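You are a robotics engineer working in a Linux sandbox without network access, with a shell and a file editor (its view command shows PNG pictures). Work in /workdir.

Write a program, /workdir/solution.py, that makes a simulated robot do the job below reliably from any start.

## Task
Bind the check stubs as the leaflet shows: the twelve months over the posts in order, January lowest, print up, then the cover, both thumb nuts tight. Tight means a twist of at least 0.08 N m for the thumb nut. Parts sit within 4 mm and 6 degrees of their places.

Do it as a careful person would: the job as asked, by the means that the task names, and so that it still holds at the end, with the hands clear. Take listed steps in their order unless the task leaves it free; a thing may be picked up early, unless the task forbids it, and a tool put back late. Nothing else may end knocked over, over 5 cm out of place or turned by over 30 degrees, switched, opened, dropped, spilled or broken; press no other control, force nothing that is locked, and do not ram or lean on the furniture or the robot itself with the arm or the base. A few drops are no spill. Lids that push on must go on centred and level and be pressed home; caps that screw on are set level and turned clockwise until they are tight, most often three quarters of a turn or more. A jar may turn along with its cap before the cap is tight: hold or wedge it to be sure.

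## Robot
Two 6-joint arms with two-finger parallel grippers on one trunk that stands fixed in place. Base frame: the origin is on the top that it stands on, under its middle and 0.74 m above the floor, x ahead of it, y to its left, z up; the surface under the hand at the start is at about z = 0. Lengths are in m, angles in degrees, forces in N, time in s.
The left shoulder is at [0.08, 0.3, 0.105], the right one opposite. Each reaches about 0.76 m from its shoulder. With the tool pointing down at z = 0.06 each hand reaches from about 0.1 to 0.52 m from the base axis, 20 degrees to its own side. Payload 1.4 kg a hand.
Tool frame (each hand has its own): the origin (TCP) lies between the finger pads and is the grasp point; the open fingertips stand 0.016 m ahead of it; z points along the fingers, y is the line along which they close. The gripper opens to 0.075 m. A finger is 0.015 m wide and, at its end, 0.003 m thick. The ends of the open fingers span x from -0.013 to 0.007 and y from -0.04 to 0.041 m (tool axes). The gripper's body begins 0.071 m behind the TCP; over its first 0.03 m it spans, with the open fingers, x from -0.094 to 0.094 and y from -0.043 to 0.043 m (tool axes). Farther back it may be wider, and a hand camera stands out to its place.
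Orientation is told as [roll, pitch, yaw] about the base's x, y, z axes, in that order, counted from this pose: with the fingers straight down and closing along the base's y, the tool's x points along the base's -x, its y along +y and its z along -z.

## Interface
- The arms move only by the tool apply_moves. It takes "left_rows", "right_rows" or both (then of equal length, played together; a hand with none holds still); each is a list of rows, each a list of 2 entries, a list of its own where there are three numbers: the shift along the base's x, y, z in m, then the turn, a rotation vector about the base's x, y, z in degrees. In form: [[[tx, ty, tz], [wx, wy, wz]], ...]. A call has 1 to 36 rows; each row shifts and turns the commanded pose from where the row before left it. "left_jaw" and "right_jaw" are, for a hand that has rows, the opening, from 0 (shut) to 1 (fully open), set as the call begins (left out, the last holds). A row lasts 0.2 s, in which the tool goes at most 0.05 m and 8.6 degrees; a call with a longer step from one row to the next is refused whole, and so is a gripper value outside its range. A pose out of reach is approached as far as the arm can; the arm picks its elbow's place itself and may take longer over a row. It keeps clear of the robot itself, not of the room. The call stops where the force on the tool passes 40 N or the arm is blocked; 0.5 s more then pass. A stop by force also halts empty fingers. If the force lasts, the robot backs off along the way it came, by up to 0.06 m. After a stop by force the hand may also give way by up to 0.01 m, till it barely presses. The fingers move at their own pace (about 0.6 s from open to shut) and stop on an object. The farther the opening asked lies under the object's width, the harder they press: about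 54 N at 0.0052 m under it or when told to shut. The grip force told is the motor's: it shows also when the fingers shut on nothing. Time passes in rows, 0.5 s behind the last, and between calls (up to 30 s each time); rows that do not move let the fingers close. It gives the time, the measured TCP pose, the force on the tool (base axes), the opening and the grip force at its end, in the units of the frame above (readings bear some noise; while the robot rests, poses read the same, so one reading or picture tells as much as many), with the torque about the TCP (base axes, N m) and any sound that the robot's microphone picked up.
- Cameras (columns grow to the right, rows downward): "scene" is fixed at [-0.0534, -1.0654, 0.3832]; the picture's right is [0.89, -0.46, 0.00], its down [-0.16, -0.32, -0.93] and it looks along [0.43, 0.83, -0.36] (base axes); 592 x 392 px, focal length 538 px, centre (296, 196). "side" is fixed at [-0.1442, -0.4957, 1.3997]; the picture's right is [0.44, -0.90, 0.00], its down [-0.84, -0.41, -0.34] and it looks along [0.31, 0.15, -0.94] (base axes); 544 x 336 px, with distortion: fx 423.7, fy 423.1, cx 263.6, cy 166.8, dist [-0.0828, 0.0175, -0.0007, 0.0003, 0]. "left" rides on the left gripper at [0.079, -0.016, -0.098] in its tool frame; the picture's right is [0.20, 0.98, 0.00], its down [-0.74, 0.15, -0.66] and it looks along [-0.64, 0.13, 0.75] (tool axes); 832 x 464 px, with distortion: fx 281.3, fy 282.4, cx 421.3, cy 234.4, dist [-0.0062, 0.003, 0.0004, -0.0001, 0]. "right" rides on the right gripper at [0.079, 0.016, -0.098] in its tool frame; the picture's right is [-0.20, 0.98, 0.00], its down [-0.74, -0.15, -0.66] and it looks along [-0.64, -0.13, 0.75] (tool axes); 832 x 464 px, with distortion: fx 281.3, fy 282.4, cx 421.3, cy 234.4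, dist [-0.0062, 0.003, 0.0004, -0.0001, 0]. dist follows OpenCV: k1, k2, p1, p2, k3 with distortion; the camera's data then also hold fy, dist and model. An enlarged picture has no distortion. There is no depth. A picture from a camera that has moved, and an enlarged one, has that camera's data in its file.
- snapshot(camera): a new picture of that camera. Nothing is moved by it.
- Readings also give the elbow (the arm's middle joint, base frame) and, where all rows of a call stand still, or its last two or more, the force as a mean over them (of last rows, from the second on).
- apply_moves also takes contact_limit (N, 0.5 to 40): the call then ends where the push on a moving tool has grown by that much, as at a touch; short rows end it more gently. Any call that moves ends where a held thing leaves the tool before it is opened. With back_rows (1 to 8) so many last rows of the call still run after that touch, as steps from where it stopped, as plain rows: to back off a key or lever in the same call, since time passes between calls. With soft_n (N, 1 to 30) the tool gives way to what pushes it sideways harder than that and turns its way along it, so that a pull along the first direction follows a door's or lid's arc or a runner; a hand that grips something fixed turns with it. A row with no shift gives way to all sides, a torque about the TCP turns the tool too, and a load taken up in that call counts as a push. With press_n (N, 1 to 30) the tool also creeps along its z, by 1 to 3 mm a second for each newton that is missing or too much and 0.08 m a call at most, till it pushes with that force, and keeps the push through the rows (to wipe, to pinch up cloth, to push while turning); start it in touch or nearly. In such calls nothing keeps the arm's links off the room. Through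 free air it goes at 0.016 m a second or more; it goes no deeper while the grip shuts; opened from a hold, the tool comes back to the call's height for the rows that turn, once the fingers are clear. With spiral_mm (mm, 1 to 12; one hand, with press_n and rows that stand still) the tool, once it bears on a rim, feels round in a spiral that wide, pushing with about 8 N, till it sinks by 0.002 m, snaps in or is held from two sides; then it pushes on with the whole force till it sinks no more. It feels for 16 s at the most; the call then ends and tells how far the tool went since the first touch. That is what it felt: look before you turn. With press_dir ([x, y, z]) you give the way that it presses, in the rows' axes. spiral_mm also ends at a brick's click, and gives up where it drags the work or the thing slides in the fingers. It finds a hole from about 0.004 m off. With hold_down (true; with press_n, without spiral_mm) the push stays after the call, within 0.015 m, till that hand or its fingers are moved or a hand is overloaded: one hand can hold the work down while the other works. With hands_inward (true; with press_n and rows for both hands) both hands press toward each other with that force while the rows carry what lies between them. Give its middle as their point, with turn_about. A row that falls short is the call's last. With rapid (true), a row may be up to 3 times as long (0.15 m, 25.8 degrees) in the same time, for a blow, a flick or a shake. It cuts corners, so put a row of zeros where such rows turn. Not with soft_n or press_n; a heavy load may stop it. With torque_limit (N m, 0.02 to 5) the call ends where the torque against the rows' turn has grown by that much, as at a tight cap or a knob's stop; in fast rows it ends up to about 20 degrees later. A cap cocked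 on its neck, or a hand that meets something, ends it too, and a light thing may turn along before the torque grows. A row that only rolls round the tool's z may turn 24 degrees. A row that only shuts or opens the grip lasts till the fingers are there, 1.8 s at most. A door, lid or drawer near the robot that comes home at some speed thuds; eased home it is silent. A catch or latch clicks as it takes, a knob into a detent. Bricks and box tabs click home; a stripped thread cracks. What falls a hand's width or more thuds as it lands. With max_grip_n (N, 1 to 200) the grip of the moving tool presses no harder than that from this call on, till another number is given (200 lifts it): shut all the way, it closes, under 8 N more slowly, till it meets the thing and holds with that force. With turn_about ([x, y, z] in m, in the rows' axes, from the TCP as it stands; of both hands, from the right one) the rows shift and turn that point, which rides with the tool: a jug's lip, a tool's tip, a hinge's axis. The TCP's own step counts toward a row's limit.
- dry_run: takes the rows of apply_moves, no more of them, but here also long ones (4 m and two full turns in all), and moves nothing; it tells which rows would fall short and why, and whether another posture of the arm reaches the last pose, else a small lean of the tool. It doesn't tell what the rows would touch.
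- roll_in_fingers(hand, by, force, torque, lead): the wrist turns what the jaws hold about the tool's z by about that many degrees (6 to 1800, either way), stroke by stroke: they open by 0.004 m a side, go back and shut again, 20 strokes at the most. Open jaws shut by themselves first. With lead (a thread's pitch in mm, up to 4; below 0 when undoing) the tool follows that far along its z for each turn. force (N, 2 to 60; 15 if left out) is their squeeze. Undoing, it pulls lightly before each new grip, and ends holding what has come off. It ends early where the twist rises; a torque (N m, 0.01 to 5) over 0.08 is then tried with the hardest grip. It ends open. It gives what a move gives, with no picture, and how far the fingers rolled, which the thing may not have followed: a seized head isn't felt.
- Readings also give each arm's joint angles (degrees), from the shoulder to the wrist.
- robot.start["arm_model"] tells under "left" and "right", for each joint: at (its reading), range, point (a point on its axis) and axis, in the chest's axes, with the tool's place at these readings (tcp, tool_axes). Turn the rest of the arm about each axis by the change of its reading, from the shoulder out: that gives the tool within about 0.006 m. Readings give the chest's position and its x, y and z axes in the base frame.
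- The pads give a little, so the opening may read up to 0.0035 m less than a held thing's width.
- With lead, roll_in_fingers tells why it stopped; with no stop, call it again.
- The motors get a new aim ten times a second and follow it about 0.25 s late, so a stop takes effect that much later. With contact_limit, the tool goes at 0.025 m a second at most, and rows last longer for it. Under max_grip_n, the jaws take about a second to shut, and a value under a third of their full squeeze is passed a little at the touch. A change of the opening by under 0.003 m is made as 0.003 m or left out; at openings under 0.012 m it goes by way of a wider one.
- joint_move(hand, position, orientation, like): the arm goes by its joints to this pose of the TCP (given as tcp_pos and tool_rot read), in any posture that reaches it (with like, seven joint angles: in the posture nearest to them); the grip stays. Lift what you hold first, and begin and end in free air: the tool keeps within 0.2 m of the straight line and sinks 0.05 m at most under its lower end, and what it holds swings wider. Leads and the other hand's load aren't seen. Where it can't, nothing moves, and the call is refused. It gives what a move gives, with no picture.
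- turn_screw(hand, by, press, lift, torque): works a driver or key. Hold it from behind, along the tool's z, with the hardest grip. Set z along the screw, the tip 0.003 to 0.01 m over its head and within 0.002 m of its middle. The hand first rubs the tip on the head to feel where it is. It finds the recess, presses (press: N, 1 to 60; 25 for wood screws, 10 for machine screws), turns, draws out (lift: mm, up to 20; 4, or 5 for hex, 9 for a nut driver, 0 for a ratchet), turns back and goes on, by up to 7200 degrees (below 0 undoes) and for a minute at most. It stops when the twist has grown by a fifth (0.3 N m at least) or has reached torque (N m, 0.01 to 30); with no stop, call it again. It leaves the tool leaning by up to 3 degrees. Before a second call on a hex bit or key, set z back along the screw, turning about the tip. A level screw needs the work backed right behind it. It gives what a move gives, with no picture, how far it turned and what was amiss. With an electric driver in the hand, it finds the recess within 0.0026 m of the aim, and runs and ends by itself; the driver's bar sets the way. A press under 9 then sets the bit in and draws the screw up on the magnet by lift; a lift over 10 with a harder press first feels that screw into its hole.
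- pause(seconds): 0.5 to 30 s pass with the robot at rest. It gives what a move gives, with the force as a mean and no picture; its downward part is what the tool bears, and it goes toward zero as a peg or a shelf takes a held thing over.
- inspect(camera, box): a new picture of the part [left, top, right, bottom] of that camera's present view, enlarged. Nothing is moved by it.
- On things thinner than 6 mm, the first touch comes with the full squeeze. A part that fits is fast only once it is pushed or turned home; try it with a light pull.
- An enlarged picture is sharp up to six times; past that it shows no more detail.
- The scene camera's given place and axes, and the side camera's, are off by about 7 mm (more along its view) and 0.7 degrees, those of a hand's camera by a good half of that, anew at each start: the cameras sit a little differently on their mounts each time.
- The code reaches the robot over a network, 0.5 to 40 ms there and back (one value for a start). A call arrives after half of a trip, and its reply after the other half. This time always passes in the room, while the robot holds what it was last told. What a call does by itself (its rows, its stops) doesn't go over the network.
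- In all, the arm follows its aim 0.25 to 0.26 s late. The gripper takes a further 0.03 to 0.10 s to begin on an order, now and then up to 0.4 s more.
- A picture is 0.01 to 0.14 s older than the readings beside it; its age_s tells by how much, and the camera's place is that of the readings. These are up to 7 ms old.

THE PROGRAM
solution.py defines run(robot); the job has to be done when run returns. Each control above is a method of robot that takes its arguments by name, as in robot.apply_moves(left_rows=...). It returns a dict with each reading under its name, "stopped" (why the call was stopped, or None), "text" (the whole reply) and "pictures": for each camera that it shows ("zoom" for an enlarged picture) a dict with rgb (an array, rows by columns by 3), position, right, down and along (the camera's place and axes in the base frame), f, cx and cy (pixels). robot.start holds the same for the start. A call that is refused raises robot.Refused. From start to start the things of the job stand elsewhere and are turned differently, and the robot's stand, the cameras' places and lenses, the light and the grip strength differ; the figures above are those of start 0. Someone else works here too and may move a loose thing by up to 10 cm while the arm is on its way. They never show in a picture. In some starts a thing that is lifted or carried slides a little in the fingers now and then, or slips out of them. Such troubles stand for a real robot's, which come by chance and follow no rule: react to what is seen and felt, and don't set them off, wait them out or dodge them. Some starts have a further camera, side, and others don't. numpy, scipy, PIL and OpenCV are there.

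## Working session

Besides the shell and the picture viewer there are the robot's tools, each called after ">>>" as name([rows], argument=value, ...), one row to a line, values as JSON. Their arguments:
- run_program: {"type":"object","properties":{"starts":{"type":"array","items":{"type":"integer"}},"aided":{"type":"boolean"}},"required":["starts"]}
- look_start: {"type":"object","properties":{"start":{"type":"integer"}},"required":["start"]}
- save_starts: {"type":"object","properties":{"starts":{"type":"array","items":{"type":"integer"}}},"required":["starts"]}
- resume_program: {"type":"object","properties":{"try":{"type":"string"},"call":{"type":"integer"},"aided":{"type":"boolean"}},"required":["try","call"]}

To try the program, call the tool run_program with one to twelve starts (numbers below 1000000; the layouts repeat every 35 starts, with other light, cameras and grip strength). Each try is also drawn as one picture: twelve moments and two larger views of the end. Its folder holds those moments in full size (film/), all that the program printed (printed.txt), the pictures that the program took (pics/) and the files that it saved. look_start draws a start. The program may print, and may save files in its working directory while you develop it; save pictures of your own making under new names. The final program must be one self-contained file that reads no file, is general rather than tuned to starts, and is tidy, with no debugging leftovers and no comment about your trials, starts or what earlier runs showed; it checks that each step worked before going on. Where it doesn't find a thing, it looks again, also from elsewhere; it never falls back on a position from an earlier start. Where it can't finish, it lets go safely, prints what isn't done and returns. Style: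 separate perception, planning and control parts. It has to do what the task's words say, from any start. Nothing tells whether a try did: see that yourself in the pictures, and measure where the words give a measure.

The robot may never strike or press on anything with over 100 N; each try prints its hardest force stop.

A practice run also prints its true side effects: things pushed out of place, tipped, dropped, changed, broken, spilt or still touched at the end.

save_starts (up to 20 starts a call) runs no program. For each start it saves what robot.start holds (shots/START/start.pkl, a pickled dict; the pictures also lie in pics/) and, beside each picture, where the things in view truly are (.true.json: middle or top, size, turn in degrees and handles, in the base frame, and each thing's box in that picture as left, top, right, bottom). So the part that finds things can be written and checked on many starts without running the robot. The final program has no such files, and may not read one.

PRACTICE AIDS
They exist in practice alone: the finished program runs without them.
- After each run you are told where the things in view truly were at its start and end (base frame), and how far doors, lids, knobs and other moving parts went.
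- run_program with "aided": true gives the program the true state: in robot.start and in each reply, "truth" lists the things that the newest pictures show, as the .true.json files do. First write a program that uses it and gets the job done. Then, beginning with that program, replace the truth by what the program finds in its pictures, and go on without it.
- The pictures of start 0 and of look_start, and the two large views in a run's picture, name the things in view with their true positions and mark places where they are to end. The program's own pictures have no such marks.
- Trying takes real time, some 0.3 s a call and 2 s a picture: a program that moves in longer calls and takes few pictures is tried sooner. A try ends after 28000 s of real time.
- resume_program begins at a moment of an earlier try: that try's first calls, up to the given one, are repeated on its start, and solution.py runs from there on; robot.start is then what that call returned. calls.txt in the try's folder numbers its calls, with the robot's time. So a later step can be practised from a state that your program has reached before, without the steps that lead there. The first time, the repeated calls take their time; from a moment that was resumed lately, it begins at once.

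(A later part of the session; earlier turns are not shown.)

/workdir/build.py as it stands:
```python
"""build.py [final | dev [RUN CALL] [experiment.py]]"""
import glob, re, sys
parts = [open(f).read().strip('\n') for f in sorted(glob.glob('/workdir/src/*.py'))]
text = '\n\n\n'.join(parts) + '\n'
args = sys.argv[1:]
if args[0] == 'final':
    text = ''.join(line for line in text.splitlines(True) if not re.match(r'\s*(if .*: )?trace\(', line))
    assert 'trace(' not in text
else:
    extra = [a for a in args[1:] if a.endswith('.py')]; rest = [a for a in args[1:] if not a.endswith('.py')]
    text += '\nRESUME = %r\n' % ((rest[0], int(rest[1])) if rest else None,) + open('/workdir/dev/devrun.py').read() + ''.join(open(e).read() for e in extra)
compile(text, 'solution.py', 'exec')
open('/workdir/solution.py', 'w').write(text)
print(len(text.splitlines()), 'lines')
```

View /workdir/runs/029_start262/film.png

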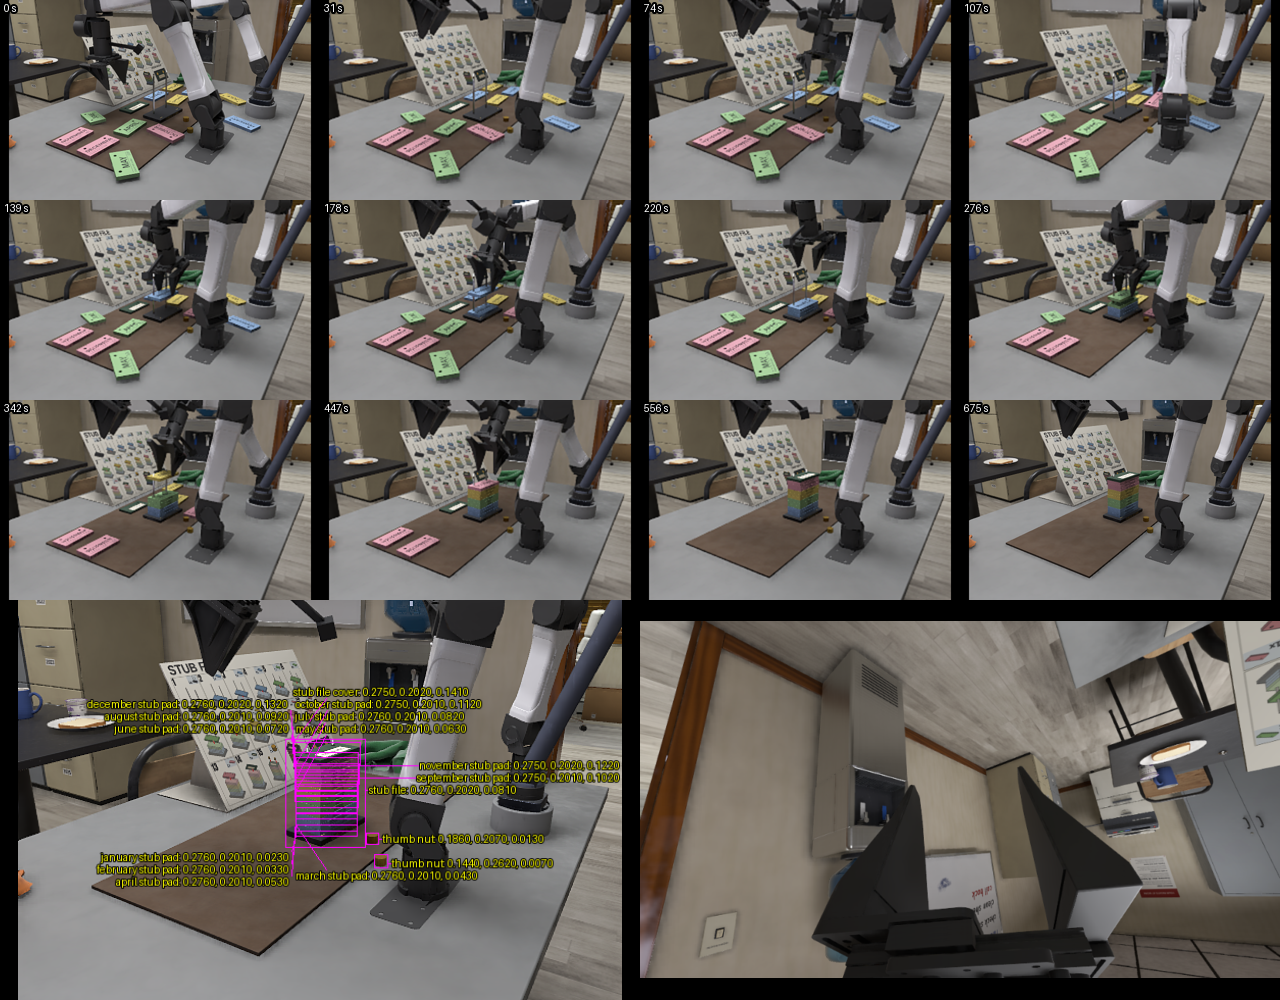

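View /workdir/runs/029_start245/film.png

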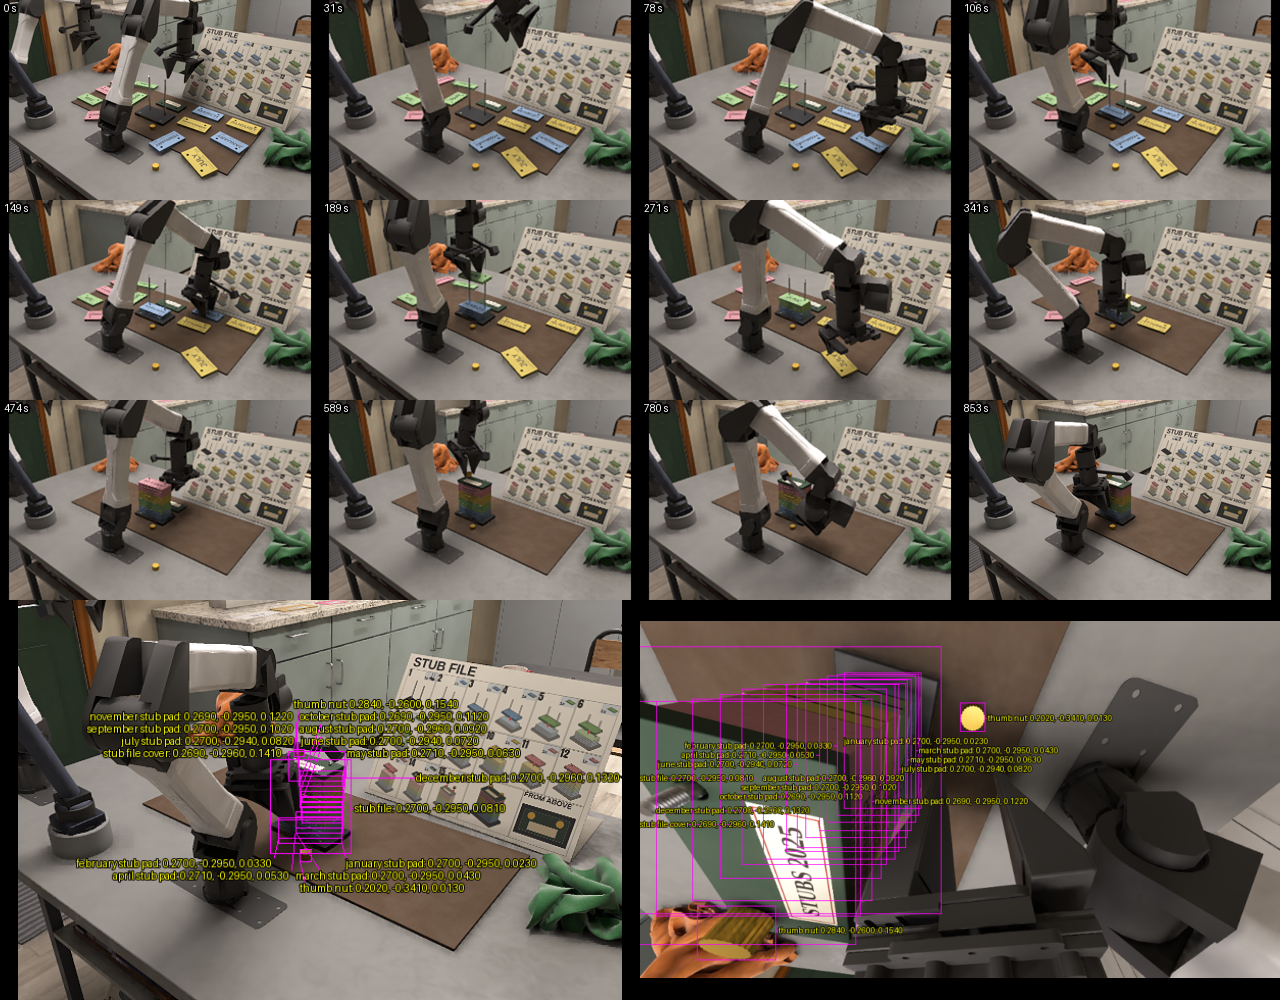

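```bash
cd /workdir; cat dev/devrun.py; sed -n 405,441p runs/029_start262/calls.txt | tr '\n' ';'; echo; sed -n 505,577p runs/029_start245/calls.txt | tr '\n' ';'; ls runs/029_start262/pics | tail -8
```

```text
# appended to development builds only
import pickle, os, sys, traceback, time
MMDEG = np.array([MM] * 3 + [DEG] * 3)
np.set_printoptions(suppress=True, linewidth=200, precision=2)
_D = dict(calls=0, pics=0, job=None, log=open('trace.txt', 'w'), t0=time.time())
def _fmt(a):
    if isinstance(a, (float, np.floating)): return '%.3g' % a
    return str(a).replace('\n', '')
def trace(*a):
    if a[0] == 'CHECKPOINT':
        job = a[1]; w = job.worker
        pickle.dump(dict(belief=_state(w.belief), scene={k: v for k, v in vars(w.scene).items() if k not in ('belief', 'things', 'held')}, held=w.scene.held and (w.scene.held.name, w.scene.held.frame), hand=w.arm.hand), open('state_%d.pkl' % _D['calls'], 'wb'))
        a = ('CHECKPOINT', 'call', _D['calls'], 'stack', len(w.scene.stack), 'real %d s' % (time.time() - _D['t0']))
    line = ' '.join(map(_fmt, a)); _D['log'].write(line + '\n'); _D['log'].flush()
    if a[0] in ('SETBACK', 'NOTE'): print('call', _D['calls'], line)
def _state(B): return dict(things=dict(B.things), slots=B.slots, covariance=B.covariance, postures=B.postures, models={h: (m.errors, m.mount, m.slack, m.home) for h, m in B.models.items()})
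def _load(job, S):
    w = job.worker; B = w.belief; b = S['belief']; B.things.update(b['things']); B.slots, B.covariance, B.postures = b['slots'], b['covariance'], b['postures']
    for h, m in B.models.items(): m.errors, m.mount, m.slack, m.home = b['models'][h]
    vars(w.scene).update(S['scene']); w.arm = w.arms[S['hand']]
    if S.get('held'): w.scene.held = Held(*S['held'])
class Spy:
    def __init__(s, robot): s.r = robot; s.start = robot.start; s.Refused = robot.Refused
    def __getattr__(s, name):
        def call(**k):
            _D['calls'] += 1; r = getattr(s.r, name)(**k); w = _D['job'].worker
            if name in ('snapshot', 'inspect'):
                p = dict(list(r['pictures'].values())[0]); p['rgb'] = cv2.imencode('.jpg', p['rgb'], [cv2.IMWRITE_JPEG_QUALITY, 98, cv2.IMWRITE_JPEG_SAMPLING_FACTOR, cv2.IMWRITE_JPEG_SAMPLING_FACTOR_444])[1]; held = w.scene.held
                pickle.dump(dict(pic=p, hand=w.arm.hand, q=w.arm.q, opening=w.arm.opening, camera=w.arm.camera, mount=w.arm.model.mount, things=dict(w.scene.things), stack=list(w.scene.stack), held=held and (held.name, held.frame), truth=r.get('truth'), mat=w.scene.mat), open('look_%04d.pkl' % _D['calls'], 'wb'))
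                trace('#%d' % _D['calls'], name, *k.values())
            elif name != 'dry_run':
                h = 'left' if 'left_rows' in k or k.get('hand') == 'left' else 'right'
                extra = [l[:200] for l in r.get('text', '').split('\n') if any(x in l for x in ('out of reach', 'sound', 'heard', 'thud', 'crack', 'click'))]
                trace('#%d' % _D['calls'], h[0], name[:5], len(k.get(h + '_rows', [])), {a: b for a, b in k.items() if 'rows' not in a} or '', 'd', np.round(np.sum([x[0] for x in k.get(h + '_rows', [STILL])], 0) / MM, 1), 't', int(r['clock']), np.round(np.array(r[h + '_tcp_pos']) / MM, 1), 'F', r[h + '_wrist_force'], 'T', r[h + '_torque'], 'w %.1f' % (r[h + '_width'] / MM), r[h + '_grasp_force'], ('STOP ' + r['stopped']) if r.get('stopped') else '', extra or '')
            return r
        return call
def dev_job(robot):
    spy = Spy(robot)
    if RESUME:
        run_, call = RESUME; first = pickle.load(open('/workdir/runs/%s/start.pkl' % run_, 'rb')); spy.start = dict(first, **{k: v for k, v in robot.start.items() if k not in ('pictures', 'arm_model')})
        now = spy.start; spy.start = first; job = _D['job'] = Job(spy)
        for arm in job.worker.arms.values(): arm.note(now if arm.hand + '_tcp_pos' in robot.start else first)
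        _load(job, pickle.load(open('/workdir/runs/%s/state_%d.pkl' % (run_, call), 'rb'))); _D['calls'] = call
    else: first = robot.start; job = _D['job'] = Job(spy)
    pickle.dump(first, open('start.pkl', 'wb'))
    return job
def run(robot):
    job = dev_job(robot)
    try: EXPERIMENT(job)
    except Exception: print(traceback.format_exc()[-900:]); trace(traceback.format_exc())
    print('calls', _D['calls'], 'real %d s' % (time.time() - _D['t0']), 'stack', len(job.scene.stack))
def EXPERIMENT(job):
    try: job.do()
    except Setback as e: print('GAVE UP', e, job.undone())
    job.stand_clear()
405 522.2 s snapshot;406 523.0 s apply_moves;407 523.8 s apply_moves;408 524.7 s apply_moves;409 525.4 s apply_moves;410 526.2 s apply_moves;411 526.9 s apply_moves;412 527.6 s apply_moves;413 528.9 s apply_moves;414 530.5 s apply_moves;415 530.5 s snapshot;416 533.2 s apply_moves;417 533.2 s snapshot;418 534.9 s apply_moves;419 535.6 s apply_moves;420 535.6 s snapshot;421 536.4 s apply_moves;422 537.2 s apply_moves;423 537.9 s apply_moves;424 539.1 s apply_moves;425 539.1 s snapshot;426 540.1 s apply_moves;427 541.0 s apply_moves;428 541.9 s apply_moves;429 541.9 s snapshot;430 543.1 s apply_moves;431 549.1 s apply_moves;432 549.1 s snapshot;433 551.9 s apply_moves;434 551.9 s snapshot;435 556.1 s apply_moves;436 560.8 s apply_moves;437 560.8 s snapshot;438 565.2 s apply_moves;439 565.3 s snapshot;440 565.5 s inspect;441 571.4 s apply_moves;
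505 659.4 s apply_moves;506 660.1 s apply_moves;507 661.2 s apply_moves;508 665.7 s apply_moves;509 666.6 s apply_moves;510 671.0 s apply_moves;511 671.7 s apply_moves;512 672.4 s apply_moves;513 673.1 s apply_moves;514 674.2 s apply_moves;515 678.7 s apply_moves;516 679.6 s apply_moves;517 683.7 s apply_moves;518 683.8 s inspect;519 683.8 s snapshot;520 684.6 s apply_moves;521 685.4 s apply_moves;522 686.7 s apply_moves;523 691.2 s apply_moves;524 692.1 s apply_moves;525 696.2 s apply_moves;526 697.3 s apply_moves;527 701.4 s apply_moves;528 702.3 s apply_moves;529 706.4 s apply_moves;530 707.1 s apply_moves;531 708.3 s apply_moves;532 712.8 s apply_moves;533 713.5 s apply_moves;534 717.6 s apply_moves;535 717.6 s inspect;536 717.7 s snapshot;537 718.5 s apply_moves;538 719.2 s apply_moves;539 720.3 s apply_moves;540 724.4 s apply_moves;541 725.3 s apply_moves;542 729.6 s apply_moves;543 730.3 s apply_moves;544 731.0 s apply_moves;545 732.1 s apply_moves;546 736.2 s apply_moves;547 737.1 s apply_moves;548 741.2 s apply_moves;549 741.9 s apply_moves;550 742.6 s apply_moves;551 743.4 s apply_moves;552 744.7 s apply_moves;553 748.5 s apply_moves;554 749.4 s apply_moves;555 751.5 s apply_moves;556 752.2 s apply_moves;557 753.3 s apply_moves;558 754.4 s apply_moves;559 755.3 s apply_moves;560 756.0 s apply_moves;561 756.0 s inspect;562 756.1 s snapshot;563 757.3 s apply_moves;564 764.1 s apply_moves;565 764.1 s snapshot;566 768.2 s apply_moves;567 768.2 s snapshot;568 774.4 s apply_moves;569 774.4 s snapshot;570 780.0 s apply_moves;571 780.0 s snapshot;572 780.2 s inspect;573 782.0 s apply_moves;574 789.6 s apply_moves;575 791.1 s apply_moves;576 792.4 s apply_moves;577 793.5 s apply_moves;475_left.json
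475_left.png
479_right.json
479_right.png
481_right.json
481_right.png
482_zoom.json
482_zoom.png
```

```bash
cd /workdir; cp solution.py bak/final_029.py; python3 build.py dev
```

```text
2942 lines
```

>>> run_program(starts=[245,262], aided=true)

```text
start 245: the program ran to its end; ended at 1054 s after 749 calls; force stops 0; side effects: none; picture: runs/030_start245/film.png
truly, at the start (base frame, m): stub file middle [0.27, -0.295, 0.081], turned -90.0 degrees; january stub pad middle [0.281, -0.579, 0.011], turned 81.0 degrees; february stub pad middle [0.169, -0.427, 0.011], turned 168.0 degrees; march stub pad middle [0.395, -0.442, 0.011], turned -90.0 degrees; april stub pad middle [0.321, -0.149, 0.011], turned -175.0 degrees; may stub pad middle [0.205, -0.012, 0.011], turned -92.0 degrees; june stub pad middle [0.45, -0.094, 0.01], turned 106.0 degrees; july stub pad middle [0.148, -0.552, 0.01], turned 65.0 degrees; august stub pad middle [0.395, -0.578, 0.011], turned -90.0 degrees; september stub pad middle [0.3, -0.442, 0.011], turned -86.0 degrees; october stub pad middle [0.148, -0.143, 0.01], turned 124.0 degrees; november stub pad middle [0.421, 0.021, 0.011], turned 170.0 degrees; december stub pad middle [0.3, -0.012, 0.011], turned -93.0 degrees; stub file cover middle [0.369, -0.295, 0.01], turned 89.0 degrees; thumb nut middle [0.202, -0.341, 0.013], turned -61.0 degrees; thumb nut middle [0.061, -0.468, 0.007], turned 63.0 degrees
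truly, at the end (base frame, m): stub file middle [0.27, -0.295, 0.081], turned -90.0 degrees; january stub pad middle [0.271, -0.295, 0.023], turned -90.0 degrees; february stub pad middle [0.271, -0.296, 0.033], turned -91.0 degrees; march stub pad middle [0.271, -0.295, 0.043], turned -90.0 degrees; april stub pad middle [0.27, -0.295, 0.053], turned -90.0 degrees; may stub pad middle [0.27, -0.295, 0.063], turned -90.0 degrees; june stub pad middle [0.271, -0.295, 0.072], turned -91.0 degrees; july stub pad middle [0.27, -0.295, 0.082], turned -91.0 degrees; august stub pad middle [0.271, -0.295, 0.092], turned -90.0 degrees; september stub pad middle [0.27, -0.295, 0.102], turned -90.0 degrees; october stub pad middle [0.27, -0.295, 0.112], turned -90.0 degrees; november stub pad middle [0.27, -0.295, 0.122], turned -90.0 degrees; december stub pad middle [0.27, -0.295, 0.132], turned -90.0 degrees; stub file cover middle [0.269, -0.295, 0.141], turned -90.0 degrees; thumb nut middle [0.284, -0.33, 0.154], turned 31.0 degrees; thumb nut middle [0.284, -0.26, 0.154], turned 151.0 degrees
calls 749 real 2184 s stack 13

start 262: the program ran to its end; ended at 646 s after 483 calls; force stops 0; side effects: none; picture: runs/030_start262/film.png
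truly, at the start (base frame, m): stub file middle [0.276, 0.202, 0.081], turned -95.0 degrees; january stub pad middle [0.3, -0.078, 0.011], turned -88.0 degrees; february stub pad middle [0.027, 0.128, 0.005], turned -19.0 degrees; march stub pad middle [0.395, 0.058, 0.011], turned -90.0 degrees; april stub pad middle [0.3, 0.352, 0.011], turned -86.0 degrees; may stub pad middle [0.192, 0.519, 0.011], turned -40.0 degrees; june stub pad middle [0.453, 0.356, 0.01], turned -26.0 degrees; july stub pad middle [0.124, -0.076, 0.009], turned -23.0 degrees; august stub pad middle [0.395, -0.078, 0.011], turned -90.0 degrees; september stub pad middle [0.3, 0.058, 0.011], turned -86.0 degrees; october stub pad middle [0.193, 0.327, 0.011], turned -13.0 degrees; november stub pad middle [0.395, 0.488, 0.011], turned -88.0 degrees; december stub pad middle [0.3, 0.488, 0.011], turned -93.0 degrees; stub file cover middle [0.395, 0.205, 0.01], turned -92.0 degrees; thumb nut middle [0.144, 0.262, 0.007], turned -39.0 degrees; thumb nut middle [0.186, 0.207, 0.013], turned 155.0 degrees
truly, at the end (base frame, m): stub file middle [0.276, 0.202, 0.081], turned -95.0 degrees; january stub pad middle [0.276, 0.203, 0.023], turned -95.0 degrees; february stub pad middle [0.275, 0.201, 0.033], turned -95.0 degrees; march stub pad middle [0.276, 0.201, 0.043], turned -95.0 degrees; april stub pad middle [0.276, 0.202, 0.053], turned -95.0 degrees; may stub pad middle [0.275, 0.203, 0.063], turned -95.0 degrees; june stub pad middle [0.275, 0.202, 0.072], turned -95.0 degrees; july stub pad middle [0.276, 0.201, 0.082], turned -95.0 degrees; august stub pad middle [0.275, 0.201, 0.092], turned -95.0 degrees; september stub pad middle [0.275, 0.202, 0.102], turned -95.0 degrees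; october stub pad middle [0.275, 0.201, 0.112], turned -95.0 degrees; november stub pad middle [0.275, 0.202, 0.122], turned -95.0 degrees; december stub pad middle [0.275, 0.201, 0.132], turned -96.0 degrees; stub file cover middle [0.275, 0.202, 0.141], turned -95.0 degrees; thumb nut middle [0.144, 0.262, 0.007], turned -39.0 degrees; thumb nut middle [0.186, 0.207, 0.013], turned 155.0 degrees
call 254 SETBACK AUGUST is not where it was 
call 426 SETBACK no grip found for FIRST NUT 
call 440 SETBACK the arm was stopped on its way 
call 443 SETBACK the arm was stopped on its way 
call 446 SETBACK the arm was stopped on its way 
call 449 SETBACK the arm was stopped on its way 
call 452 SETBACK the arm was stopped on its way 
call 455 SETBACK the arm was stopped on its way 
call 458 SETBACK the arm was stopped on its way 
call 461 SETBACK the arm was stopped on its way 
call 464 SETBACK the arm was stopped on its way 
call 467 SETBACK the arm was stopped on its way 
call 470 SETBACK the arm was stopped on its way 
call 473 SETBACK the arm was stopped on its way 
call 476 SETBACK the arm was stopped on its way 
call 479 SETBACK the arm was stopped on its way 
call 482 SETBACK the arm was stopped on its way 
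GAVE UP the arm was stopped on its way ['FIRST NUT', 'SECOND NUT']
calls 483 real 738 s stack 13
```

```bash
cd /workdir; cat dev/tr.sh; bash dev/tr.sh 030_start262 424 452 330
```

```text
# tr.sh RUN FROM TO
awk -v a=$2 -v b=$3 '/^#[0-9]+ /{n=substr($1,2)+0} n>=a && n<=b' /workdir/runs/$1/trace.txt | sed 's/the torque grew by the amount asked; the commanded pose is now the measured one/TQ/; s/max_grip_n/g/; s/right_jaw/j/; s/left_jaw/j/; s/  */ /g' | cut -c1-${4:-230}
#424 l apply 1 d [-0.3 -1.2 5. ] t 548 [275.4 192.6 160.8] F [-0.5, 0.8, -0.6] T [-0.01, -0.02, -0.05] w 67.0 0.1 
#425 snapshot left
#426 l apply 3 d [-0.3 -0.6 18.4] t 549 [275.5 192.7 180.4] F [-1.0, 0.3, -0.5] T [0.0, 0.01, -0.01] w 67.0 0.1 
on posts 0 0.887 252 [-0.16 -0.14 0.14 -0.41 -0.2 -0.06] COVER
CHECKPOINT call 426 stack 13 real 655 s
SETBACK no grip found for FIRST NUT 
CHECKPOINT call 426 stack 13 real 656 s
#427 l apply 18 d [-104.4 -51.2 7. ] t 556 [170.7 139.6 188.5] F [-0.2, 1.4, -1.3] T [-0.01, -0.01, -0.06] w 67.0 0.1 
#428 snapshot left
follow COVER True 0.926 225 [-1.16 1.44 -0.57 0.15 0.29 0.22] 1.83
follow FILE True 0.942 114 [-0.27 1.64 -0.88 0.25 0.43 0.48] 5.38
saw COV FIL
#429 l apply 5 d [-21.9 -31.5 98.9] t 559 [148.4 109.1 286.5] F [-0.3, 2.0, -2.9] T [-0.04, -0.03, -0.04] w 67.0 0 
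#430 snapshot left
follow COVER True 0.677 21 [-0.54 -0.79 -0.55 -0.19 -0.04 0.24] 0.71
follow FILE True 1 112 [-1.33 1.64 -1.03 0.23 0.48 0.29] 4.5
saw COV FIL
#431 l apply 12 d [158.6 306.1 14.4] t 563 [306. 414. 301.6] F [-0.1, 0.8, 0.7] T [0.0, -0.03, 0.03] w 67.0 0 
#432 r apply 21 d [-63.2 617.6 -58.6] t 568 [244.7 202.8 243.3] F [1.3, 1.2, 1.2] T [-0.03, 0.01, 0.03] w 65.1 0 
#433 snapshot right
follow COVER True 0.932 164 [ 0.55 -0.04 0.17 0. -0.33 -0.16] 0.582
follow FILE True 0.83 39 [-0.03 -0.88 1.2 -0.15 0.15 -0.13] 1.83
saw COV FIL
#434 r apply 11 d [-159.8 -111.1 -136.5] t 573 [ 83.3 93.5 106.6] F [2.3, 3.3, 1.4] T [0.0, 0.04, 0.01] w 65.1 0 
#435 snapshot right
follow FILE True 0.744 61 [ 1.39 2.67 -1.48 -0.13 -0.24 -0.02] 5.1
follow COVER False 0 0 [0. 0. 0. 0. 0. 0.] inf
saw FIL
#436 inspect right [658, 58, 814, 145]
find nut 0.965 137 0.817 False
CHECKPOINT call 436 stack 13 real 680 s
MOVE FIRST NUT 7.23 left [ 0. 0. -1.] [0. 0. 7.1] 0.0262 [0.37 0.18 0.02] 
#437 r apply 20 d [ 223.8 -508.7 194.3] t 579 [ 307.4 -415.1 297.7] F [2.2, -0.6, 2.5] T [0.09, 0.03, -0.1] w 65.1 0 
#438 l apply 1 {'g': 200, 'j': 0.34933333333333333} d [0. 0. 0.] t 580 [306.1 414.3 301.6] F [-0.8, -0.8, -0.3] T [0.0, 0.0, 0.03] w 25.6 0.1 
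#439 l apply 11 d [-163. -149.5 -238. ] t 583 [148.7 271.4 68. ] F [-0.5, 1.4, 0.0] T [0.01, -0.02, -0.02] w 25.6 0 ["left hand out of reach, approached as far as the arm can: row 11 (row 11: the arm would meet the robot's body; short by 0.005 m and 2.0 degrees)"]
#440 l apply 4 {'contact_limit': 14.0} d [-0.4 15.1 15.1] t 584 [147.5 286.2 81.4] F [-0.4, -0.3, 0.0] T [0.04, 0.0, 0.02] w 25.6 0 
SETBACK the arm was stopped on its way 
CHECKPOINT call 440 stack 13 real 688 s
MOVE FIRST NUT 8.72 left [ 0. 0. -1.] [0. 0. 7.1] 0.0262 [0.37 0.18 0.02] 
#441 l apply 1 {'g': 200, 'j': 0.34933333333333333} d [0. 0. 0.] t 586 [147.6 286.2 81.4] F [0.0, -0.2, -0.4] T [0.06, -0.04, 0.05] w 25.6 0 
#442 l apply 3 d [ -4.4 -21.4 -17.8] t 587 [146.4 274.5 74.2] F [-0.5, 2.1, 1.4] T [0.02, 0.03, -0.03] w 25.6 0 ["left hand out of reach, approached as far as the arm can: row 2 (row 2: the arm would meet the robot's body; short by 0.007 m and 1.0 degrees)"]
#443 l apply 4 {'contact_limit': 14.0} d [14.6 14.9 15. ] t 588 [161.4 288.7 87.6] F [2.0, -2.0, 1.8] T [0.04, 0.0, 0.06] w 25.6 0.1 
SETBACK the arm was stopped on its way 
CHECKPOINT call 443 stack 13 real 692 s
MOVE FIRST NUT 10.2 left [ 0. 0. -1.] [0. 0. 7.1] 0.0262 [0.37 0.18 0.02] 
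#444 l apply 1 {'g': 200, 'j': 0.34933333333333333} d [0. 0. 0.] t 590 [161.4 288.6 87.6] F [0.7, -0.4, -0.5] T [-0.03, 0.04, 0.0] w 25.6 0 
#445 l apply 4 d [-18.3 -23.9 -23.9] t 591 [147.7 265.3 69.8] F [0.7, 0.5, 0.8] T [0.01, 0.02, -0.05] w 25.6 0.1 ["left hand out of reach, approached as far as the arm can: row 3 (row 3: the arm would meet the robot's body; short by 0.004 m and 0.0 degrees)"]
#446 l apply 4 {'contact_limit': 14.0} d [-0.4 15.1 15.1] t 593 [147.2 281.4 84. ] F [-0.9, -0.6, -0.4] T [0.02, 0.01, 0.05] w 25.6 0 
SETBACK the arm was stopped on its way 
CHECKPOINT call 446 stack 13 real 695 s
MOVE FIRST NUT 11.4 left [ 0.08 0.04 -1. ] [-0.91 -0.52 7.52] 0.0262 False 
#447 l apply 1 {'g': 200, 'j': 0.34933333333333333} d [0. 0. 0.] t 594 [147.2 281.3 84. ] F [0.7, 0.6, 0.1] T [0.07, 0.04, 0.02] w 25.6 0.1 
#448 l apply 3 d [ -4.3 -17. -19.8] t 595 [146.2 276.4 81.4] F [0.3, 0.0, 0.1] T [-0.01, -0.02, 0.02] w 25.6 0 ["left hand out of reach, approached as far as the arm can: row 2 (row 2: the arm would meet the robot's body; short by 0.014 m and 2.0 degrees)"]
#449 l apply 4 {'contact_limit': 14.0} d [14.6 14.8 15. ] t 597 [160.8 292.4 94.6] F [-0.6, -0.5, -0.5] T [0.01, -0.03, 0.05] w 25.6 0 
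SETBACK the arm was stopped on its way 
CHECKPOINT call 449 stack 13 real 699 s
MOVE FIRST NUT 12.8 left [ 0. 0. -1.] [0. 0. 7.1] 0.0262 [0.37 0.18 0.02] 
#450 l apply 1 {'g': 200, 'j': 0.34933333333333333} d [0. 0. 0.] t 598 [160.8 292.3 94.6] F [-0.7, -0.5, -1.4] T [0.0, 0.01, -0.01] w 25.6 0.1 
#451 l apply 4 d [-17.7 -27.6 -30.9] t 600 [146.1 263.6 71.7] F [0.5, 0.5, 1.3] T [-0.01, 0.03, 0.0] w 25.6 0.1 ["left hand out of reach, approached as far as the arm can: row 4 (row 4: the arm would meet the robot's body; short by 0.006 m and 1.0 degrees)"]
#452 l apply 4 {'contact_limit': 14.0} d [-0.4 15.1 15.1] t 601 [145.1 278.8 83.9] F [0.4, 0.0, -1.5] T [-0.01, -0.03, -0.01] w 25.6 0.1 
SETBACK the arm was stopped on its way 
CHECKPOINT call 452 stack 13 real 703 s
MOVE FIRST NUT 14 left [ 0.08 0.04 -1. ] [-0.91 -0.52 7.52] 0.0262 False 
```

```bash
cd /workdir; cat src/50_space.py; cat src/20_kinematics.py
```

```text
# ================================================================ planning

# Spheres (x, y, z, radius) that cover the hand, in the tool's frame; a finger's y counts from its gripping face.
FINGER_SPHERES = np.array([(x, out, z, radius) for z, out, radius, row in (
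    (14.8, 1.4, 1.5, (-4.5, 0, 4.3)), (10, 1.9, 2.0, (-9, -3, 3.8)), (4, 2.4, 2.6, (-14, -6, 3.2)),
    (-4, 3.2, 3.5, (-20, -10, 2.5)), (-14, 4.4, 4.8, (-28, -13, 1.5)), (-26, 7, 8, (-38, -20, -2)),
    (-42, 11, 13, (-52, -28, -6)), (-60, 14, 16, (-80, -48, -10))) for x in row]) * MM
BODY_SPHERES = np.array([(x, y, -77, 23) for x in (-14, -36, -58, -80) for y in (-28, -9, 9, 28)]
                        + [(-44, 0, z, 40) for z in (-110, -140, -170)]) * MM
CAMERA_SPHERES = np.array([(86, 17, -106, 25), (55, 12, -112, 16), (27, 7, -119, 16), (0, 3, -124, 16)]) * MM
LEAF_SPHERES = np.array([(x, y, -5, 8) for x in np.linspace(-48, 48, 9) for y in np.linspace(-21, 21, 4)]) * MM
NUT_SPHERES = np.array([(0, 0, -6.5, 10.5)]) * MM
# Spheres along the links: how far along the chain from the shoulder, and the radius.
LINK_SPHERES = np.array([(along, 40 * MM) for along in np.arange(0.4, 1.9, 0.2)]
                        + [(along, 45 * MM) for along in (2.0, 2.5, 3.0)] + [(along, 38 * MM) for along in (3.5, 4.0)])
UPPER_ARM_RADIUS = 45 * MM


def spheres_of(name):
    return NUT_SPHERES if name in NUTS else LEAF_SPHERES


def carry_spheres(frame, spheres):
    return np.column_stack([carry(frame, spheres[:, :3]), spheres[:, 3]])


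def centres_at(frames, spheres):
    return spheres[:, :3] @ np.swapaxes(frames[:, :3, :3], 1, 2) + frames[:, None, :3, 3]


def hand_spheres(hand, opening):
    finger = FINGER_SPHERES + [0, opening / 2, 0, 0]
    return np.vstack([finger, finger * [1, -1, 1, 1], BODY_SPHERES,
                      CAMERA_SPHERES * [1, 1 if hand == "right" else -1, 1, 1]])


def segment_distance(points, start, end):
    run = end - start
    share = np.clip(((points - start) * run).sum(-1) / (run * run).sum(-1), 0, 1)
    return np.linalg.norm(points - start - share[..., None] * run, axis=-1)


@dataclass
class Box:
    """An obstacle: a box in a frame, grown by a rounding."""
    frame: np.ndarray
    low: tuple
    high: tuple
    rounding: float = 0.0

    def distance(self, points):
        local = carry(inverse(self.frame), points)
        beyond = np.maximum(self.low - local, local - self.high)
        return np.linalg.norm(np.maximum(beyond, 0), axis=-1) + np.minimum(beyond.max(-1), 0) - self.rounding

    def bounds(self):
        corners = carry(self.frame, box_corners(self.low, self.high))
        return corners.min(0) - self.rounding, corners.max(0) + self.rounding


def clearance(boxes, centres, radii, enough=50 * MM):
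    """For each set of spheres, the least gap to the boxes, counted up to `enough`."""
    gaps = np.full(len(centres), enough)
    lows, highs = centres.min(0) - radii[:, None] - enough, centres.max(0) + radii[:, None] + enough
    for box in boxes:
        near = ((lows < box.bounds[1]) & (highs > box.bounds[0])).all(-1)
        if near.any():
            gaps = np.minimum(gaps, (box.distance(centres[:, near]) - radii[near]).min(-1))
    return gaps


class Router:
    """Finds ways for one arm, with what it carries, between obstacles."""
    JOINT_MARGIN = 2 * DEG
    TRAVEL_GAP, LEEWAY = 22 * MM, 14 * MM
    WEIGHTS = np.array([1.0, 1.0, 0.8, 0.5, 0.45, 0.35])

    def __init__(self, model, boxes, keep_out, hand, load):
        self.model, self.boxes, self.keep_out = model, boxes, keep_out
        self.hand, self.carried = hand, np.vstack([hand, load])

    def room(self, postures):
        """For each posture, the least gap to the obstacles."""
        chain, tool = self.model.skeleton(postures)
        links = np.maximum(0, 1 - np.abs(LINK_SPHERES[:, :1] - np.arange(5))) @ chain
        centres = np.concatenate([links, centres_at(tool, self.carried)], 1)
        return clearance(self.boxes, centres, np.r_[LINK_SPHERES[:, 1], self.carried[:, 3]], 1.2 * self.TRAVEL_GAP)

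    def own_room(self, postures):
        """For each posture, the gap to where the robot, going by its readings, may refuse to put its hand."""
        chain, tool = self.model.linkage.skeleton(postures)
        centres = centres_at(tool, self.carried)
        upper_arm = segment_distance(centres, chain[:, :1], chain[:, 1:2]) - self.carried[:, 3] - UPPER_ARM_RADIUS
        body = clearance(self.keep_out, centres[:, :len(self.hand)], self.hand[:, 3], self.TRAVEL_GAP)
        return np.minimum(upper_arm.min(1), body)

    def gaps(self, postures):
        return np.minimum(self.room(postures), 2 * self.own_room(postures))

    def strain(self, tools, gap=0.7 * MM):
        """For each tool pose: 0 if at ease, more near a joint's end or the body, endless out of reach or in touch."""
        postures = self.model.joints(tools)
        margins = self.model.linkage.margin(postures)
        strain = np.where(margins > self.JOINT_MARGIN, np.maximum(0, 2 - margins / (4 * DEG)), np.inf)
        reached = np.isfinite(strain)
        if reached.any():
            own = self.own_room(postures[reached])
            possible = (self.room(postures[reached]) > gap) & (own > -self.LEEWAY)
            strain[reached] += np.where(possible, np.maximum(0, 10 * MM - own) / (6 * MM), np.inf)
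        return strain

    def length(self, step):
        return np.linalg.norm(step * self.WEIGHTS, axis=-1)

    def route(self, start, goal):
        """Postures that lead from start to goal, or None. The gap may narrow towards the ends to theirs."""
        ends = np.array([start, goal])
        end_gaps = self.gaps(ends) - 2 * MM

        def free(a, b):
            postures = np.linspace(a, b, 2 + int(self.length(b - a) / (1.2 * DEG)))
            away = self.length(postures[:, None] - ends)
            needed = np.minimum((end_gaps + np.maximum(away - 2 * DEG, 0) * 1.0 * MM / DEG).min(1), self.TRAVEL_GAP)
            return all((self.gaps(postures[part]) >= needed[part]).all() for part in (np.s_[::6], np.s_[:]))

        if free(start, goal):
            return [goal]
        random = np.random.default_rng(1)
        path = self.search(start, goal, free, random)
        return None if path is None else self.shorten(path, free, random)[1:]

    def search(self, start, goal, free, random):
        """Grows a tree from either end until the two meet."""
        low, high = self.model.linkage.limits.T + [[self.JOINT_MARGIN + 1 * DEG], [-self.JOINT_MARGIN - 1 * DEG]]
        trees = [[[start]], [[goal]]]
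        for attempt in range(600):
            own, other = trees[attempt % 2], trees[1 - attempt % 2]
            spread = min(8 + 0.4 * attempt, 40) * DEG / np.sqrt(self.WEIGHTS)
            aim = np.clip(start + random.random() * (goal - start) + random.normal(size=6) * spread, low, high)
            branch = min(own, key=lambda branch: self.length(branch[-1] - aim))
            aim = branch[-1] + (aim - branch[-1]) * min(1, 25 * DEG / self.length(aim - branch[-1]))
            if self.model.linkage.margin(aim) < self.JOINT_MARGIN or not free(branch[-1], aim):
                continue
            own.append(branch + [aim])
            facing = min(other, key=lambda branch: self.length(branch[-1] - aim))
            if free(aim, facing[-1]):
                path = own[-1] + facing[::-1]
                return path if attempt % 2 == 0 else path[::-1]
        return None

    def shorten(self, path, free, random):
        for _ in range(25):
            if len(path) < 3:
                break
            first, second = np.sort(random.choice(len(path) - 1, 2, replace=False))
            a, b = (path[k] + random.random() * (path[k + 1] - path[k]) for k in (first, second))
            if free(a, b):
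                path = path[:first + 1] + [a, b] + path[second + 1:]
        kept = [path[0]]
        for here, ahead in zip(path[1:], path[2:]):
            if not free(kept[-1], ahead):
                kept.append(here)
        return kept + [path[-1]]
# ---------------------------------------------------------------- the arms' kinematics

HANDS = ("left", "right")
TOOL_DOWN = np.diag([-1.0, 1.0, -1.0])
JOINTS = [0, 1, 3, 4, 5, 6]
WRIST_MOTOR = 72 * MM


def turns(axis, angle):
    """Rotation matrices about the x, y or z axis (0, 1, 2) for an array of angles."""
    angle = np.asarray(angle, float)
    matrix = np.zeros(angle.shape + (3, 3))
    first, second = (axis + 1) % 3, (axis + 2) % 3
    matrix[..., axis, axis] = 1
    matrix[..., first, first] = matrix[..., second, second] = np.cos(angle)
    matrix[..., second, first] = np.sin(angle)
    matrix[..., first, second] = -np.sin(angle)
    return matrix


def posture(hand, degrees):
    """A posture of the right arm, mirrored for the left one."""
    return np.radians(degrees) * ([1] * 6 if hand == "right" else [-1, 1, 1, 1, -1, -1])


def read_pose(reply, hand):
    turn = Rotation.from_euler("xyz", reply[hand + "_tool_rot"], degrees=True).as_matrix()
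    return pose(reply[hand + "_tcp_pos"], turn @ TOOL_DOWN)


class Linkage:
    """Closed-form kinematics of an arm: a turret, three pitch joints, a side joint and a roll joint.

    Both arms use the same signs; the side joint counts from its middle. All works on arrays of poses.
    """

    def __init__(self, start, hand):
        model = start["arm_model"][hand]
        at = np.radians(model["at"])[JOINTS]
        points = np.array(model["point"])[JOINTS] + start["chest position"]
        axes, tool = np.array(model["axis"])[JOINTS], np.array(model["tool_axes"]).T
        self.limits = np.radians(model["range"])[JOINTS]
        self.limits[0] = np.sort(self.limits[0] * np.sign(axes[0, 2]))
        self.limits[4] -= math.pi / 2
        self.foot = np.r_[points[0, :2], 0.0]
        self.shoulder = np.array([norm(points[1, :2] - points[0, :2]), 0.0, points[1, 2]])
        wrist = points[4] + axes[4] * (axes[4] @ (points[5] - points[4]))
        forearm = points[3] - points[2]
        self.lengths = np.array([norm(points[2] - points[1]), norm(forearm), norm(wrist - points[3]), WRIST_MOTOR])
        self.crank = math.atan2(norm(forearm[:2]), forearm[2]) - at[1] - at[2]
        self.hand = tool.T @ (np.add(model["tcp"], start["chest position"]) - wrist)

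    def skeleton(self, q):
        """Shoulder, elbow, forearm's end, wrist and the motor that stands out from it; and the tool's pose."""
        q = np.asarray(q, float)
        turret = turns(2, q[..., 0])
        slopes = np.cumsum(q[..., 1:4], -1)[..., [0, 1, 2, 2]] + [0.0, self.crank, 0.0, -math.pi / 2]
        links = np.stack([np.sin(slopes), 0 * slopes, np.cos(slopes)], -1) * self.lengths[:, None]
        chain = self.shoulder + np.concatenate([0 * links[..., :1, :], np.cumsum(links, -2)], -2)
        chain = self.foot + chain @ np.swapaxes(turret, -1, -2)
        tool = np.zeros(q.shape[:-1] + (4, 4))
        tool[..., :3, :3] = (turret @ turns(1, slopes[..., 2] - math.pi) @ turns(0, -q[..., 4])
                             @ turns(2, -q[..., 5]) @ TOOL_DOWN)
        tool[..., :3, 3] = chain[..., 3, :] + tool[..., :3, :3] @ self.hand
        tool[..., 3, 3] = 1
        return chain, tool

    def forward(self, q):
        return self.skeleton(q)[1]

    def joints(self, tool):
        """Joint angles for a pose of the tool; not a number where the arm is too short."""
        wrist = tool[..., :3, 3] - tool[..., :3, :3] @ self.hand - self.foot
        turret = np.arctan2(wrist[..., 1], wrist[..., 0])
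        rest = turns(2, -turret) @ tool[..., :3, :3] @ TOOL_DOWN
        pitch = np.arctan2(rest[..., 0, 2], rest[..., 2, 2]) + math.pi
        side = np.arcsin(np.clip(rest[..., 1, 2], -1, 1))
        roll = -np.arctan2(rest[..., 1, 0], rest[..., 1, 1])
        out = np.hypot(wrist[..., 0], wrist[..., 1]) - self.shoulder[0] - self.lengths[2] * np.sin(pitch)
        up = wrist[..., 2] - self.shoulder[2] - self.lengths[2] * np.cos(pitch)
        upper, fore = self.lengths[:2]
        cosine = (out ** 2 + up ** 2 - upper ** 2 - fore ** 2) / (2 * upper * fore)
        bend = np.arccos(np.where(np.abs(cosine) < 1, cosine, np.nan))
        shoulder = np.arctan2(out, up) - np.arctan2(fore * np.sin(bend), upper + fore * np.cos(bend))
        elbow = bend - self.crank
        return np.stack([turret, shoulder, elbow, pitch - shoulder - elbow, side, roll], -1)

    def margin(self, q):
        """The least angle that is left to a joint's end (or to a stretched elbow)."""
        room = np.minimum(q - self.limits[:, 0], self.limits[:, 1] - q).min(-1)
        return np.nan_to_num(np.minimum(room, q[..., 2] + self.crank - 12 * DEG), nan=-math.pi)
```

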